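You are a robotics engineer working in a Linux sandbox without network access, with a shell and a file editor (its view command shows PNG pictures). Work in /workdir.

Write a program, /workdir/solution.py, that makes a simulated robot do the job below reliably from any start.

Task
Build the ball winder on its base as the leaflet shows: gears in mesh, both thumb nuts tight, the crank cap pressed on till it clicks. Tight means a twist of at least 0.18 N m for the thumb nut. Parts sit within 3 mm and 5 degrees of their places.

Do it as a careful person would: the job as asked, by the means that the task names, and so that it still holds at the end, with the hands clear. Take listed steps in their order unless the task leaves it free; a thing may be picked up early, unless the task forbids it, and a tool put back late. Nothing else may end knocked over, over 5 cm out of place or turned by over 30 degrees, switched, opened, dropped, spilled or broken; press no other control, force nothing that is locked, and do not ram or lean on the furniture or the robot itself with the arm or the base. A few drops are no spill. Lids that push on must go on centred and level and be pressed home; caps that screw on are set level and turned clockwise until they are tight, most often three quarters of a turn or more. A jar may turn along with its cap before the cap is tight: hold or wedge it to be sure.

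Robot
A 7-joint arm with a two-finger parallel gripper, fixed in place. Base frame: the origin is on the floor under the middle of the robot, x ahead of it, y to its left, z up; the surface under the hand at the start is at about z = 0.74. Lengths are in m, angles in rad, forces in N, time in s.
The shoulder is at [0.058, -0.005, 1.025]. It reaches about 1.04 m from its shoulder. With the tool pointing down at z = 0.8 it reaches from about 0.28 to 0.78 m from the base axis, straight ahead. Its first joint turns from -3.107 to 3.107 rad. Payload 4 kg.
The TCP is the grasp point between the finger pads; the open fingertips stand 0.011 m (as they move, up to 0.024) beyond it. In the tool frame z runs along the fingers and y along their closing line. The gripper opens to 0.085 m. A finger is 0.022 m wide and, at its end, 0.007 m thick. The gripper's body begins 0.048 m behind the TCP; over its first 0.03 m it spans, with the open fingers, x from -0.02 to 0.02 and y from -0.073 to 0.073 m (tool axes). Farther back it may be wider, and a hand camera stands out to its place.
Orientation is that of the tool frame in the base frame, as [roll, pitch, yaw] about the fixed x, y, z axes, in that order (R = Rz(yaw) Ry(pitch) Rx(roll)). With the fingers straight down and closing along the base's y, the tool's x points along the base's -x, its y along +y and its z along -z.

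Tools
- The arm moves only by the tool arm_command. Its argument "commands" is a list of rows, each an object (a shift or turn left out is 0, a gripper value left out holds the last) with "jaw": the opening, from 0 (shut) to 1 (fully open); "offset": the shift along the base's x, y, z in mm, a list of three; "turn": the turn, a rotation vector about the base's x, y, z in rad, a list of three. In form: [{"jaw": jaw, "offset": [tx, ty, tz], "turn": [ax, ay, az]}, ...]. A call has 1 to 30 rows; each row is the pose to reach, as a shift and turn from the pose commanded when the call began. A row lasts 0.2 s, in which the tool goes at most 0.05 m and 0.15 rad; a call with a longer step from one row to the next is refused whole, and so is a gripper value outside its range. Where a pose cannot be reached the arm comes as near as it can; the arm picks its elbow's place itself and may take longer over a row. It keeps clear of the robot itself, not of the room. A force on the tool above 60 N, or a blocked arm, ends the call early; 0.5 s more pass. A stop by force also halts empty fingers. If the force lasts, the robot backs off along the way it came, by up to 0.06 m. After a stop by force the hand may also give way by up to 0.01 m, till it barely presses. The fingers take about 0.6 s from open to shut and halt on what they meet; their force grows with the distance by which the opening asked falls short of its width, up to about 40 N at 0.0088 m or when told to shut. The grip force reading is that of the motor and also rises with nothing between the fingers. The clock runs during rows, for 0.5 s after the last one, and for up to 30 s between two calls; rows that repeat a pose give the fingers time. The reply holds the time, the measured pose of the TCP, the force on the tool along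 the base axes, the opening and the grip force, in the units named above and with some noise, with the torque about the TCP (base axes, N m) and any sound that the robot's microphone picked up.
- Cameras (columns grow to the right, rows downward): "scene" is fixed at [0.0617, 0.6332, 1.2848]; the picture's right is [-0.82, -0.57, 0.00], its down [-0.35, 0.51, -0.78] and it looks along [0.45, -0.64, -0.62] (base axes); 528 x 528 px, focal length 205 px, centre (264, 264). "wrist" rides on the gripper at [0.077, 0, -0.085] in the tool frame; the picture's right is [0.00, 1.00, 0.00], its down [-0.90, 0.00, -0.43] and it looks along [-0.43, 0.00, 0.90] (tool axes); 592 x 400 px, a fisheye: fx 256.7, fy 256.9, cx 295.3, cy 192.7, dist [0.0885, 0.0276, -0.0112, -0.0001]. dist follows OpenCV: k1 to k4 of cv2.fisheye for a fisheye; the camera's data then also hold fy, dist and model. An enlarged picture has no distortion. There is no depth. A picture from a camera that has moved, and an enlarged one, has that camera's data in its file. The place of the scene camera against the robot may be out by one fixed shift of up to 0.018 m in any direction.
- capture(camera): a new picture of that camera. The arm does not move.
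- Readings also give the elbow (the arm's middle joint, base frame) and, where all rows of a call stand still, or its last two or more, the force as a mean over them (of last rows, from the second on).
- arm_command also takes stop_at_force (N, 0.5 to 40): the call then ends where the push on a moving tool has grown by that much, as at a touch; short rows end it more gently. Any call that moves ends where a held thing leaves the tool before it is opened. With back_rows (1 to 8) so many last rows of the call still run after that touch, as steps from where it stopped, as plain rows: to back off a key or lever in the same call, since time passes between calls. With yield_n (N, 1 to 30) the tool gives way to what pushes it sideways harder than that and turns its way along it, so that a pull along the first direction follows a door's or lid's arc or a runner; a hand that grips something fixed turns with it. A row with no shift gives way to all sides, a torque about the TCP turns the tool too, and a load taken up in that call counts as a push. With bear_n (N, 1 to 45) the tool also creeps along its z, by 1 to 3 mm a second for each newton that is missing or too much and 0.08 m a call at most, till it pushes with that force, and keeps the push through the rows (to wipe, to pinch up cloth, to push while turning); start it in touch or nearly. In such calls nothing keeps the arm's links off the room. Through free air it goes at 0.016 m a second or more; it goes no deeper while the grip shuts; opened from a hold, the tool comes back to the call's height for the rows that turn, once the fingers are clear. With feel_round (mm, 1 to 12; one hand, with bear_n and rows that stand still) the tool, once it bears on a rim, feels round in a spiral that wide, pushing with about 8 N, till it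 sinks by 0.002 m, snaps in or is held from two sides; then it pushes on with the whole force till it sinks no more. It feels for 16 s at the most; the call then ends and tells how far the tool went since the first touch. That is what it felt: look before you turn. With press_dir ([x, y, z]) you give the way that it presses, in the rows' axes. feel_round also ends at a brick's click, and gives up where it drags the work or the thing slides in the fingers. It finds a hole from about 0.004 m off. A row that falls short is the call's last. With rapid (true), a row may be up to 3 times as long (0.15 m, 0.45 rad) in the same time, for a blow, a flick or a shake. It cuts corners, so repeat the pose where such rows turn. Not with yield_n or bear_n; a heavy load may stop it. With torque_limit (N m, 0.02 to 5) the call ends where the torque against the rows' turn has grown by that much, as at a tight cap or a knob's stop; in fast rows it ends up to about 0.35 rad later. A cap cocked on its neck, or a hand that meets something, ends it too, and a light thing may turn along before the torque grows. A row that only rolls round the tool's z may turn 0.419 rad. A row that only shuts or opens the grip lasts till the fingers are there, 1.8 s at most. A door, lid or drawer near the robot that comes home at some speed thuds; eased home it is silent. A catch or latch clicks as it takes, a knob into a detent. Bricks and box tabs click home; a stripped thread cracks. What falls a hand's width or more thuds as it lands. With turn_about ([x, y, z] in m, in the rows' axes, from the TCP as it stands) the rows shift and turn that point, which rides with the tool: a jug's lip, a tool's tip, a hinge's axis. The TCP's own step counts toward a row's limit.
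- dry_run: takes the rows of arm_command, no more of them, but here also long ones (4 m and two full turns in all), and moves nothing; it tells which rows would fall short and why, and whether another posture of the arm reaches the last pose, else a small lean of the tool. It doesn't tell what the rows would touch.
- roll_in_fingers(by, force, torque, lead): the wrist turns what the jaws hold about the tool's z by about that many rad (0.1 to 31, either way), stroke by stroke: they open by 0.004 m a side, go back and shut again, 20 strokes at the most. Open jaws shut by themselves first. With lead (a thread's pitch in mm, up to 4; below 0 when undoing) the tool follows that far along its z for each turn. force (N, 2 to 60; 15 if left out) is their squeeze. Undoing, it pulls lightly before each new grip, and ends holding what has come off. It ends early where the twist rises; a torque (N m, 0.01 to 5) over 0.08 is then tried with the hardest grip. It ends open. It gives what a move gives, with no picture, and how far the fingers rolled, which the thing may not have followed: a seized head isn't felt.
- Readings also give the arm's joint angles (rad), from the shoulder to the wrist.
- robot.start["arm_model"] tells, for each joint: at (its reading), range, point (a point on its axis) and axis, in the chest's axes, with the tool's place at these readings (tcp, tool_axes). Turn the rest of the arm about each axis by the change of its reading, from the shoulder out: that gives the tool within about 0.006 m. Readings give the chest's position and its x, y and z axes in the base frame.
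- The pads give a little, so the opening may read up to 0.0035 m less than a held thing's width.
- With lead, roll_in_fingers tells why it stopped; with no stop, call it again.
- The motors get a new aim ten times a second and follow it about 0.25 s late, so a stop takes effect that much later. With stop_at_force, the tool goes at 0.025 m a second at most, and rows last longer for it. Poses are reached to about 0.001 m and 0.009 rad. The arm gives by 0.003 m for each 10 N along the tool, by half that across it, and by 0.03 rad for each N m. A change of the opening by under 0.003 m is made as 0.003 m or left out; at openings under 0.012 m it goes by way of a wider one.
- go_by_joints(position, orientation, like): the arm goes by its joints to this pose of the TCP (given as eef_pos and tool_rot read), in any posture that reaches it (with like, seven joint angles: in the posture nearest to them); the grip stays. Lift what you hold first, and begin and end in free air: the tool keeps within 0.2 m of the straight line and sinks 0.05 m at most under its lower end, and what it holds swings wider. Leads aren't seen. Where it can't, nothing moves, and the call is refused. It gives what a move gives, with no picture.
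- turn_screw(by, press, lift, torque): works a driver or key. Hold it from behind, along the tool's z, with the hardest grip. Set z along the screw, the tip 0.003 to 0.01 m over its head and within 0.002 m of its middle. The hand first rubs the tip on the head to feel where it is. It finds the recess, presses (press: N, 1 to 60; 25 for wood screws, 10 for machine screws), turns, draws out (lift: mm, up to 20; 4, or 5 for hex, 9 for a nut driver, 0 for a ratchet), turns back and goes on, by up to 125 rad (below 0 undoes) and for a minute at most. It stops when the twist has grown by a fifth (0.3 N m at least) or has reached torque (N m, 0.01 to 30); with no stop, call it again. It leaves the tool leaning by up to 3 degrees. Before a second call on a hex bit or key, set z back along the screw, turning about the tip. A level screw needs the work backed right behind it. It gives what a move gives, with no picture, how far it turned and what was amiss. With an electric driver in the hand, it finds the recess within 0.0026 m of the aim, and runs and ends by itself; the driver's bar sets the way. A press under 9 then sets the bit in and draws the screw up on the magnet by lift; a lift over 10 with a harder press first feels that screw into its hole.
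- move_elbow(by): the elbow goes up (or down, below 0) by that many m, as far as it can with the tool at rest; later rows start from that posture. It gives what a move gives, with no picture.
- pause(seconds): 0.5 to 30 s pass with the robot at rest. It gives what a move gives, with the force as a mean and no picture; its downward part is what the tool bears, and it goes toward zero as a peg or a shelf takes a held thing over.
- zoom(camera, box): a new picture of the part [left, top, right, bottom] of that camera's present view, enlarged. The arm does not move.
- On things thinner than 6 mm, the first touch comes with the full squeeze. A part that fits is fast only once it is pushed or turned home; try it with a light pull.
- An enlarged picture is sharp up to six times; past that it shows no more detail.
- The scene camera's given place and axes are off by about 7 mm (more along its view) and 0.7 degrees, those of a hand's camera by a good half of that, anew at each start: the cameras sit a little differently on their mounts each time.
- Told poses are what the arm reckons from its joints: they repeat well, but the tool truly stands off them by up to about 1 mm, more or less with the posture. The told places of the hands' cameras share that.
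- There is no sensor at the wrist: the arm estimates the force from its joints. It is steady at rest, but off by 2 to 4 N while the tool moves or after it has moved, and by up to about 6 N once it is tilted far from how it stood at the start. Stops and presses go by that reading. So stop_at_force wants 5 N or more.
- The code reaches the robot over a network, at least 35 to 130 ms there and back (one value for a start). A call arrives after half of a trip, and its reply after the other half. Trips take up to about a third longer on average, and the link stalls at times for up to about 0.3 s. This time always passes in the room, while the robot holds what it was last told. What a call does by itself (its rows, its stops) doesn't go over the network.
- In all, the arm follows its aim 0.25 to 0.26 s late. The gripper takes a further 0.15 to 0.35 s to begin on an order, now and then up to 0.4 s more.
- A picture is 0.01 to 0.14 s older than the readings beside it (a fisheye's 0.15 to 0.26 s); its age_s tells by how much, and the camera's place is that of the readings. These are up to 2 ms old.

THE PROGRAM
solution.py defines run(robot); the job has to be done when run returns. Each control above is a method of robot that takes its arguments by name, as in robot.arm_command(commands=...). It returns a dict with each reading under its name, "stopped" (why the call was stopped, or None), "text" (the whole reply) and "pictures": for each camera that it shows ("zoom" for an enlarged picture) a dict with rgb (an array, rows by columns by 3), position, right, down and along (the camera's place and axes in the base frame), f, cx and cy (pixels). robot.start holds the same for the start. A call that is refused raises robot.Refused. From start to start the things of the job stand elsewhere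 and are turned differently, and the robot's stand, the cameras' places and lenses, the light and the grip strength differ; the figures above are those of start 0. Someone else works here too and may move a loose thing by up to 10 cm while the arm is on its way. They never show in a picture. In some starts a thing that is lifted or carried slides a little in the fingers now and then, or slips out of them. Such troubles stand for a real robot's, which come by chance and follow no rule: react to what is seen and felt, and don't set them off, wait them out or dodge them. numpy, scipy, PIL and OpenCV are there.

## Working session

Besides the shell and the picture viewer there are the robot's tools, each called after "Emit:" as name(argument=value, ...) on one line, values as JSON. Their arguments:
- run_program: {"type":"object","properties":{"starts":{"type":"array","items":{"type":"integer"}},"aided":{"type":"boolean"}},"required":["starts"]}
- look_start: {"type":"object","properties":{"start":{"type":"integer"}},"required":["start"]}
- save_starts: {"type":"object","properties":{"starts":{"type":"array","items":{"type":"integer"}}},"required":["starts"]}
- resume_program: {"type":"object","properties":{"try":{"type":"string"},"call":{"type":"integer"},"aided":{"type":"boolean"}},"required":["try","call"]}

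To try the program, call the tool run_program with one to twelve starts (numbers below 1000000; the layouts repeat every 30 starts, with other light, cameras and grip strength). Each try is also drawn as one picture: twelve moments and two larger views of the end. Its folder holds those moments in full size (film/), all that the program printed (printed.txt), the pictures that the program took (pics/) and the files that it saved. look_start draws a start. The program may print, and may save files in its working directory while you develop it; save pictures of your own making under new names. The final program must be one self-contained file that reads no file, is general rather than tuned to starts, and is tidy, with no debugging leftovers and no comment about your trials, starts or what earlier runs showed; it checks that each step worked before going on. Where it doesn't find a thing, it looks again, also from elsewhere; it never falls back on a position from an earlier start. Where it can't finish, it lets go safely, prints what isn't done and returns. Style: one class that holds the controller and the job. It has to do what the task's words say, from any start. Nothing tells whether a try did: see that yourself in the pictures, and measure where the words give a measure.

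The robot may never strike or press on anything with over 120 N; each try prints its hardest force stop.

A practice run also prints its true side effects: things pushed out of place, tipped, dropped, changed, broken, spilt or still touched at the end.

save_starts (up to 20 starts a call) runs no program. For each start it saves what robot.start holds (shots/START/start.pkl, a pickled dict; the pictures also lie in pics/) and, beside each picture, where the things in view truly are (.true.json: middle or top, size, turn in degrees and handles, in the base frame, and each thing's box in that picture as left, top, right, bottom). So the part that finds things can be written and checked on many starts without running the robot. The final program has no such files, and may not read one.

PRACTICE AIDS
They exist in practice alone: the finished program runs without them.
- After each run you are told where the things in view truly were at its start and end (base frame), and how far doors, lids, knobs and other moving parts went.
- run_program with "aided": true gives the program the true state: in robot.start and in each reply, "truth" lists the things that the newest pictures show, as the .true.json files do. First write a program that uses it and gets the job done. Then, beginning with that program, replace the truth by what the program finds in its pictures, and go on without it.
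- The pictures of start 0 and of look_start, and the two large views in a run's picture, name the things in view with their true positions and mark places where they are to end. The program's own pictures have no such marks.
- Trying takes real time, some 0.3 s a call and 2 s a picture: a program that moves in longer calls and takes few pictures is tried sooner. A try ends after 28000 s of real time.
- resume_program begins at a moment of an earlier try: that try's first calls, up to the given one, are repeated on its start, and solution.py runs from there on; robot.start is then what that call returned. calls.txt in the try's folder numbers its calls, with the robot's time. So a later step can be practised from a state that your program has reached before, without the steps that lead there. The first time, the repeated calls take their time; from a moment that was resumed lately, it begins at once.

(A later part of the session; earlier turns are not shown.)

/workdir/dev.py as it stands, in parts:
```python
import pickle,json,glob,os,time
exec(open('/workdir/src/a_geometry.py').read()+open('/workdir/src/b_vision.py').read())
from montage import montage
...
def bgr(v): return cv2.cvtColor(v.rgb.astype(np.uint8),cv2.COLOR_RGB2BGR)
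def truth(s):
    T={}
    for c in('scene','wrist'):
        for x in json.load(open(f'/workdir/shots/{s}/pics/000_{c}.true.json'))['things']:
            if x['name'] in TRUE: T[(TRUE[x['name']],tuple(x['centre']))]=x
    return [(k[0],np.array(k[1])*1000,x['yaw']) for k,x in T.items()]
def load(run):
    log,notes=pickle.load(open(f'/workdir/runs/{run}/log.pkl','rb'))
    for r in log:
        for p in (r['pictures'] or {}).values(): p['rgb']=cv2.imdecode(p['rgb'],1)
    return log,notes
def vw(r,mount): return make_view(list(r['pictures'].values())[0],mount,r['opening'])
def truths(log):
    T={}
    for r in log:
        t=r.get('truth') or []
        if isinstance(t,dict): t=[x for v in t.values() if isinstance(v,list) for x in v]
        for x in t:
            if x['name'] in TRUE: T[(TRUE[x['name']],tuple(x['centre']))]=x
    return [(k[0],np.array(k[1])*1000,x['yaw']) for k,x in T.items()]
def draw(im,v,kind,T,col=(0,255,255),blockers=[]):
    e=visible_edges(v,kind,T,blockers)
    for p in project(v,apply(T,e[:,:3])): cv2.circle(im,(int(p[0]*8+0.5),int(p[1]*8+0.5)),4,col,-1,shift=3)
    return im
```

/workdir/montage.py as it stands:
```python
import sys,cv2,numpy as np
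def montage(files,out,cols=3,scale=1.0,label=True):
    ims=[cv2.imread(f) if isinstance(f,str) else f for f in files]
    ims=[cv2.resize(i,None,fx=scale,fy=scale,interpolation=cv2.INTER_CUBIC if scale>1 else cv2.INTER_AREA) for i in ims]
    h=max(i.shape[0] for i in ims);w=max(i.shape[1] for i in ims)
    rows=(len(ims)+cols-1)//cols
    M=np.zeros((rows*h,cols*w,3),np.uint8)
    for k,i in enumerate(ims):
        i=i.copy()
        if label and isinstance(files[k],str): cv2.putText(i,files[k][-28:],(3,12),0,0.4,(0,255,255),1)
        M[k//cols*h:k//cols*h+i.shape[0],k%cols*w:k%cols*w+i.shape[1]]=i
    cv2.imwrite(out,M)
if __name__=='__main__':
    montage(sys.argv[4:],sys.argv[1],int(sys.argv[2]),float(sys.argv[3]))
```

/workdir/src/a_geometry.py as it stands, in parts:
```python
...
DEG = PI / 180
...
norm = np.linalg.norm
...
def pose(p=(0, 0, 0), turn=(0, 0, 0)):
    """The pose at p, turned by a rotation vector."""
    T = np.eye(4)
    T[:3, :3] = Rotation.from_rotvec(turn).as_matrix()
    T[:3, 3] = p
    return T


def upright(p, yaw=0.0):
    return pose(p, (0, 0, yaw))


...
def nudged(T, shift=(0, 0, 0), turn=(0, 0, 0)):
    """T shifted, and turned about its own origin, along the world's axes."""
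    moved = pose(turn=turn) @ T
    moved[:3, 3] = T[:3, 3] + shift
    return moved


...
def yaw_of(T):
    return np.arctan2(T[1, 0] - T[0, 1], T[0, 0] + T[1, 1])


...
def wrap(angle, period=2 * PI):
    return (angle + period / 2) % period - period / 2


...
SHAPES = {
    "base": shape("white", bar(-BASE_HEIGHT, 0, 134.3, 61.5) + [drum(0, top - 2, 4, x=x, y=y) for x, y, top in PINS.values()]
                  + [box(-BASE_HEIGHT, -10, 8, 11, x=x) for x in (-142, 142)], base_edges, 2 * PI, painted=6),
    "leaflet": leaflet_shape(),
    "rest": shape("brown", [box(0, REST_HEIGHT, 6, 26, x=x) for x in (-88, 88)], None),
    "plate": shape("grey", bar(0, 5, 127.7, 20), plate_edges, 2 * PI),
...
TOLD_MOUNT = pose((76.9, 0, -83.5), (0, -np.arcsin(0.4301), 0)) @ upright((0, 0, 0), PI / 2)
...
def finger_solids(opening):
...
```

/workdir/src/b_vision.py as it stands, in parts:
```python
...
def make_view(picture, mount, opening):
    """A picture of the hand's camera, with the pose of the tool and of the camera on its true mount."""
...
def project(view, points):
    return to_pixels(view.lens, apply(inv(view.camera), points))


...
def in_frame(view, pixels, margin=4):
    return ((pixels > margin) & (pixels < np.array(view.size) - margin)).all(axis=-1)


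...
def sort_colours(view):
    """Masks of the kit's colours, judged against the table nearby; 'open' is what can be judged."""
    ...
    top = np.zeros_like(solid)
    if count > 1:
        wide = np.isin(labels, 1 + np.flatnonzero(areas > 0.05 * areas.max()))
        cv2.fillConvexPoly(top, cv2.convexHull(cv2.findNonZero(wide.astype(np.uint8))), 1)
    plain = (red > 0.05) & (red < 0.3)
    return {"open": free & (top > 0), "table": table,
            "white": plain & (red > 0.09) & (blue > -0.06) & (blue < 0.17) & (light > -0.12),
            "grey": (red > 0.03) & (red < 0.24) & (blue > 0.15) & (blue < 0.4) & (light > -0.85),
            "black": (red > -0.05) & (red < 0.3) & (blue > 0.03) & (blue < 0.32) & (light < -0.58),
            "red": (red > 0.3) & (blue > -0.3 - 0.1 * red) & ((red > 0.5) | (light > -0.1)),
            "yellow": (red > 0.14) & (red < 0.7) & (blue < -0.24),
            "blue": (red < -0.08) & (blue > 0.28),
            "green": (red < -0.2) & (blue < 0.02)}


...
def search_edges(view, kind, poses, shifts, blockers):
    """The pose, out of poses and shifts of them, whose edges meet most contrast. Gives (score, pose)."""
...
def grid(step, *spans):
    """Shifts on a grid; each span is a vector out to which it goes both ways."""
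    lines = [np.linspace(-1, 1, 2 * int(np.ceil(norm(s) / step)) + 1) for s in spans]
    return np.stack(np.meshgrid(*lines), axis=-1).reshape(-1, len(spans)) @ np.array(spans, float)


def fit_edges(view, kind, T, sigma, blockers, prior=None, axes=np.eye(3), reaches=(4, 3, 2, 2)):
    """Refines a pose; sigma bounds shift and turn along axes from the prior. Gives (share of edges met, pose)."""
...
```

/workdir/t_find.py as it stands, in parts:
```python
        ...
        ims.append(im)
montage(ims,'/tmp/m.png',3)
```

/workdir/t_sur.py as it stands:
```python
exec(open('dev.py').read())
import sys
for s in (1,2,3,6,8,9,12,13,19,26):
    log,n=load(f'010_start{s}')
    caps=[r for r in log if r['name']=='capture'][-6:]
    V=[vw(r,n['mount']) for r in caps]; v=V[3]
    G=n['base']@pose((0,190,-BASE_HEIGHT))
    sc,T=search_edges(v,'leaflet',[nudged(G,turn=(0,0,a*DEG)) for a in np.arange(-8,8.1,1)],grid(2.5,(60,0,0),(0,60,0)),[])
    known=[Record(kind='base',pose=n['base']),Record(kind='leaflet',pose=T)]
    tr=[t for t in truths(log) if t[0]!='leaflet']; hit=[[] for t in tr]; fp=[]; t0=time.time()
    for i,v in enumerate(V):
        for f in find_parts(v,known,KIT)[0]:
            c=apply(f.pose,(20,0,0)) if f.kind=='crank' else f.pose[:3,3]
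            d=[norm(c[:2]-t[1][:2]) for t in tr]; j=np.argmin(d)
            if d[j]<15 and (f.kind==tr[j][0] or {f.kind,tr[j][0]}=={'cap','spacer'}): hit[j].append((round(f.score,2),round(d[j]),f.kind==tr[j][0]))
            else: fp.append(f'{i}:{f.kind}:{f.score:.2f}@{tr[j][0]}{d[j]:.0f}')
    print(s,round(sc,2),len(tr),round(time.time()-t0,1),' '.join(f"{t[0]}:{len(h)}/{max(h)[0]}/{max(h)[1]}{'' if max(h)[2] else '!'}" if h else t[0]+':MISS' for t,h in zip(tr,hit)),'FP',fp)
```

```bash
cd /workdir && cat > t1.py <<'EOF'
exec(open('dev.py').read())
ims=[]
for s in (1,3,6,12,26):
    log,n=load(f'010_start{s}')
    V=[vw(r,n['mount']) for r in log if r['name']=='capture'][-6:]
    C=[sort_colours(v) for v in V]
    for k,c,y in truths(log):
        if k in('cap','spacer'):
            o=[(norm(project(v,c)-[296,150]),i) for i,v in enumerate(V) if in_frame(v,project(v,c),16) and C[i]['open'][tuple(project(v,c)[::-1].astype(int))]]
            i=min(o)[1]; u,w=project(V[i],c).astype(int)
            im=bgr(V[i])[w-16:w+16,u-16:u+16]; m=im.copy(); m[C[i]['black'][w-16:w+16,u-16:u+16]]=(255,0,255)
            ims.append(cv2.resize(np.vstack([np.clip(im*1.5,0,255).astype(np.uint8),m]),None,fx=3,fy=3,interpolation=cv2.INTER_NEAREST)); cv2.putText(ims[-1],f'{s}{k}',(2,10),0,0.4,(0,255,255))
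montage(ims,'/tmp/m.png',15)
EOF
python t1.py
```

```text
(no output)
```

View /tmp/m.png

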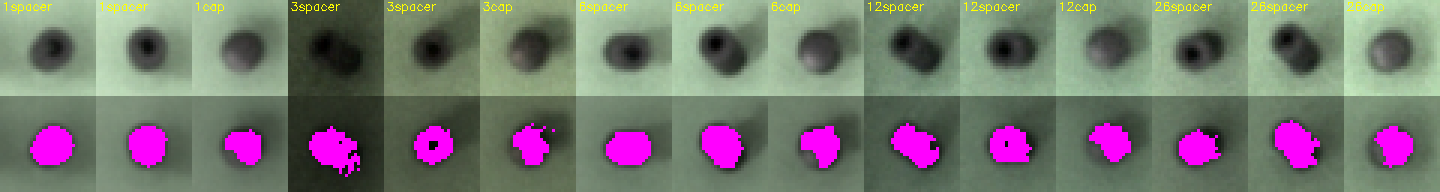

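```bash
cd /workdir && python - <<'EOF'
b=open('src/b_vision.py').read()
b=b.replace('''"black": (red > -0.05) & (red < 0.3) & (blue > 0.03) & (blue < 0.32) & (light < -0.58),''','''"black": (red < 0.3) & (blue < 0.32) & ((red > 0.07) & (blue > 0.05) & (light < -0.2)
                                                   | (red > -0.05) & (blue > 0.03) & (light < -0.6)),''')
open('src/b_vision.py','w').write(b)
EOF
python t_sur.py | sed -e 's/large:[^ ]* middle:[^ ]* small:[^ ]* plate:[^ ]*//; s/crank:[^ ]* cone:[^ ]* guide:[^ ]*//; s/nut:[0-9]\/[^ ]*//g' | cut -c1-200
cat > t2.py <<'EOF'
exec(open('dev.py').read())
log=pickle.load(open('runs/006_start0/log.pkl','rb'))
M=nudged(TOLD_MOUNT,(0.22,5.04,-1.62),np.array([-4.08,4.66,0.4])/1000)
tr=truth(0); ims=[]
print([t for t,p,r in log])
for t,p,r in log:
    if not t.endswith(('_a','_b','_c')): continue
    v=make_view(p,M,1000*r['gripper_width'])
    o=[(norm(project(v,c)-296),k,c,y) for k,c,y in tr if k!='leaflet']; _,k,c,y=min(o,key=lambda o:o[0])
    T=upright((*c[:2],740+(12 if k=='plate' else 0)),(y+(90 if k=='guide' else 0))*DEG)
    if k=='crank': T=T@pose((-20,0,0))
    bl=[(finger_solids(v.opening),v.tool,5)]
    out=[]
    for kk in (['spacer','cap'] if k in('spacer','cap') else [k]):
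        per=SHAPES[kk].period; t0=time.time()
        turns=[0] if per is None else np.arange(-6,6.1,1.5)*DEG if per>6 else np.arange(0,per,3*DEG)
        sc,T1=search_edges(v,kk,[nudged(T,(3,-2,0),(0,0,a)) for a in turns],grid(0.4,(7,0,0),(0,7,0)),bl)
        q,T2=fit_edges(v,kk,T1,[2,2,0,0,0,0.1 if per else 0],bl)
        out.append(f'{kk} s{sc:.2f} q{q:.2f} d{(T2[:2,3]-T[:2,3]).round(1)} a{wrap(yaw_of(T2)-yaw_of(T),per or 1)/DEG:.1f} t{time.time()-t0:.1f}')
        if kk==k and t.endswith('_a'): ims.append(draw(bgr(v),v,k,T2,blockers=bl))
    print(t,round(norm(v.camera[:3,3]-c)),round(v.lens.focal[0]),*out)
montage(ims,'/tmp/m.png',4,0.65)
EOF
python t2.py
```

```text
1 0.58 12 4.7  spacer:3/0.73/6! spacer:3/0.77/4!   cap:1/0.67/2!  FP ['1:crank:0.84@large16', '1:cap:0.35@nut85', '2:cone:0.38@plate92']
2 0.55 12 3.6  spacer:4/0.93/5 spacer:3/0.83/8!    cap:5/0.74/4 FP ['0:crank:0.50@large5', '1:crank:0.81@large23', '3:cone:0.39@plate84', '3:nut:0.65@middle13']
3 0.55 12 4.2  spacer:1/0.77/5! spacer:3/0.73/6!    cap:1/0.66/2 FP ['0:cap:0.37@cap147', '1:crank:0.45@large6', '1:cap:0.37@plate117', '5:cap:0.37@plate71']
6 0.58 12 5.7  spacer:5/0.73/9! spacer:2/0.78/8!    cap:4/0.74/1 FP ['1:nut:0.61@middle13', '1:cap:0.44@plate27', '1:cap:0.38@plate113', '3:cone:0.50@plate17', '5:plate:0.56@plate34']
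8 0.59 12 3.1  spacer:3/0.79/4! spacer:4/0.87/8!    cap:3/0.75/1 FP ['1:cap:0.36@plate27', '2:cone:0.47@plate95']
9 0.58 12 2.2  spacer:3/0.79/3! spacer:2/0.82/2!    cap:4/0.76/2 FP ['1:cap:0.37@plate20', '5:plate:0.51@plate38']
12 0.57 12 3.2  spacer:2/0.8/7! spacer:3/0.76/8!    cap:5/0.75/2! FP ['3:cone:0.52@plate16']
13 0.6 12 1.9  spacer:3/0.82/4! spacer:2/0.82/4!    cap:4/0.88/2 FP ['1:crank:0.81@large19', '1:cap:0.41@plate112', '3:cone:0.48@plate14', '3:crank:0.59@large28', '5:cap:0.39@plate115']
19 0.6 12 3.7  spacer:5/0.79/3 spacer:3/0.75/2!    cap:2/0.68/2 FP ['2:cap:0.43@plate109']
26 0.58 12 2.9  spacer:5/0.77/4! spacer:3/0.79/4!    cap:3/0.7/1 FP ['1:cap:0.47@plate114', '2:plate:0.66@plate17', '5:spacer:0.43@plate107']
['large_a', 'large_b', 'large_c', 'middle_a', 'middle_b', 'middle_c', 'small_a', 'small_b', 'small_c', 'plate_a', 'plate_b', 'spacer_a', 'spacer_b', 'spacer_c', 'cone_a', 'cone_b', 'cone_c', 'nut_a', 'nut_b', 'nut_c', 'guide_a', 'guide_b', 'guide_c', 'crank_a', 'crank_b', 'crank_c', 'cap_a', 'cap_b', 'cap_c']
large_a 228 1046 large s0.38 q0.80 d[ 0.2 -0.8] a0.0 t1.1
large_b 271 1192 large s0.36 q0.79 d[-0.3 -0.6] a0.1 t0.8
large_c 195 912 large s0.30 q0.94 d[-1.1  0.2] a0.2 t1.2
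middle_a 236 1487 middle s0.31 q0.97 d[0.3 0.3] a-0.1 t0.1
middle_b 277 1458 middle s0.35 q0.94 d[ 0.7 -0. ] a-0.0 t0.1
middle_c 205 1412 middle s0.31 q0.97 d[-0.1  0.1] a-0.1 t0.2
small_a 241 1472 small s0.38 q0.71 d[-0.6  0.9] a-0.0 t0.8
small_b 273 1438 small s0.38 q0.74 d[-0.6  0.1] a-0.1 t0.7
small_c 205 1315 small s0.31 q0.93 d[-0.9  0.9] a-0.0 t1.0
plate_a 259 331 plate s0.51 q0.93 d[ 0.2 -0.2] a-0.5 t0.1
plate_b 274 358 plate s0.51 q0.90 d[-0.5  0.2] a-0.5 t0.1
spacer_a 240 1487 spacer s0.35 q0.86 d[0.2 0.4] a0.0 t0.0 cap s0.27 q0.40 d[4.1 2.9] a0.0 t0.0
spacer_b 277 1453 spacer s0.41 q0.90 d[0.3 0.3] a0.0 t0.0 cap s0.30 q0.39 d[2.2 2.3] a0.0 t0.0
spacer_c 213 1308 spacer s0.33 q0.92 d[0.1 0.1] a0.0 t0.0 cap s0.29 q0.39 d[-0.9 -0.3] a0.0 t0.0
cone_a 228 969 cone s0.51 q0.86 d[ 0.2 -0.4] a-0.0 t0.0
cone_b 246 1083 cone s0.48 q0.82 d[ 0.3 -0.4] a-0.0 t0.0
cone_c 224 817 cone s0.47 q0.77 d[ 0.5 -0.5] a-0.0 t0.0
nut_a 247 1477 nut s0.40 q0.59 d[ 0.4 -0.4] a-0.0 t0.0
nut_b 270 1467 nut s0.41 q0.47 d[ 0.5 -0.3] a0.0 t0.0
nut_c 231 1263 nut s0.36 q0.58 d[ 0.2 -0.4] a0.0 t0.0
guide_a 225 962 guide s0.33 q0.69 d[ 0.9 -0.3] a0.4 t0.7
guide_b 241 1074 guide s0.36 q0.53 d[ 1.9 -1.4] a-0.6 t0.7
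guide_c 217 818 guide s0.31 q0.66 d[-0.5 -0.3] a-4.4 t0.7
crank_a 231 1122 crank s0.43 q0.52 d[0.1 0.2] a-1.6 t0.1
crank_b 258 1316 crank s0.40 q0.45 d[-0.2  0.5] a0.6 t0.1
crank_c 211 962 crank s0.44 q0.58 d[ 0.1 -0.1] a0.2 t0.1
cap_a 247 1481 spacer s0.23 q0.37 d[-3.6 -1.9] a-0.0 t0.0 cap s0.40 q0.84 d[-0.2 -0.6] a0.0 t0.0
cap_b 274 1462 spacer s0.17 q0.26 d[-1.6  0.5] a0.0 t0.0 cap s0.42 q0.88 d[-0.3 -0.3] a0.0 t0.0
cap_c 227 1432 spacer s0.25 q0.51 d[-2.1  0.5] a0.0 t0.0 cap s0.36 q0.46 d[-1.  -0.2] a0.0 t0.0
```

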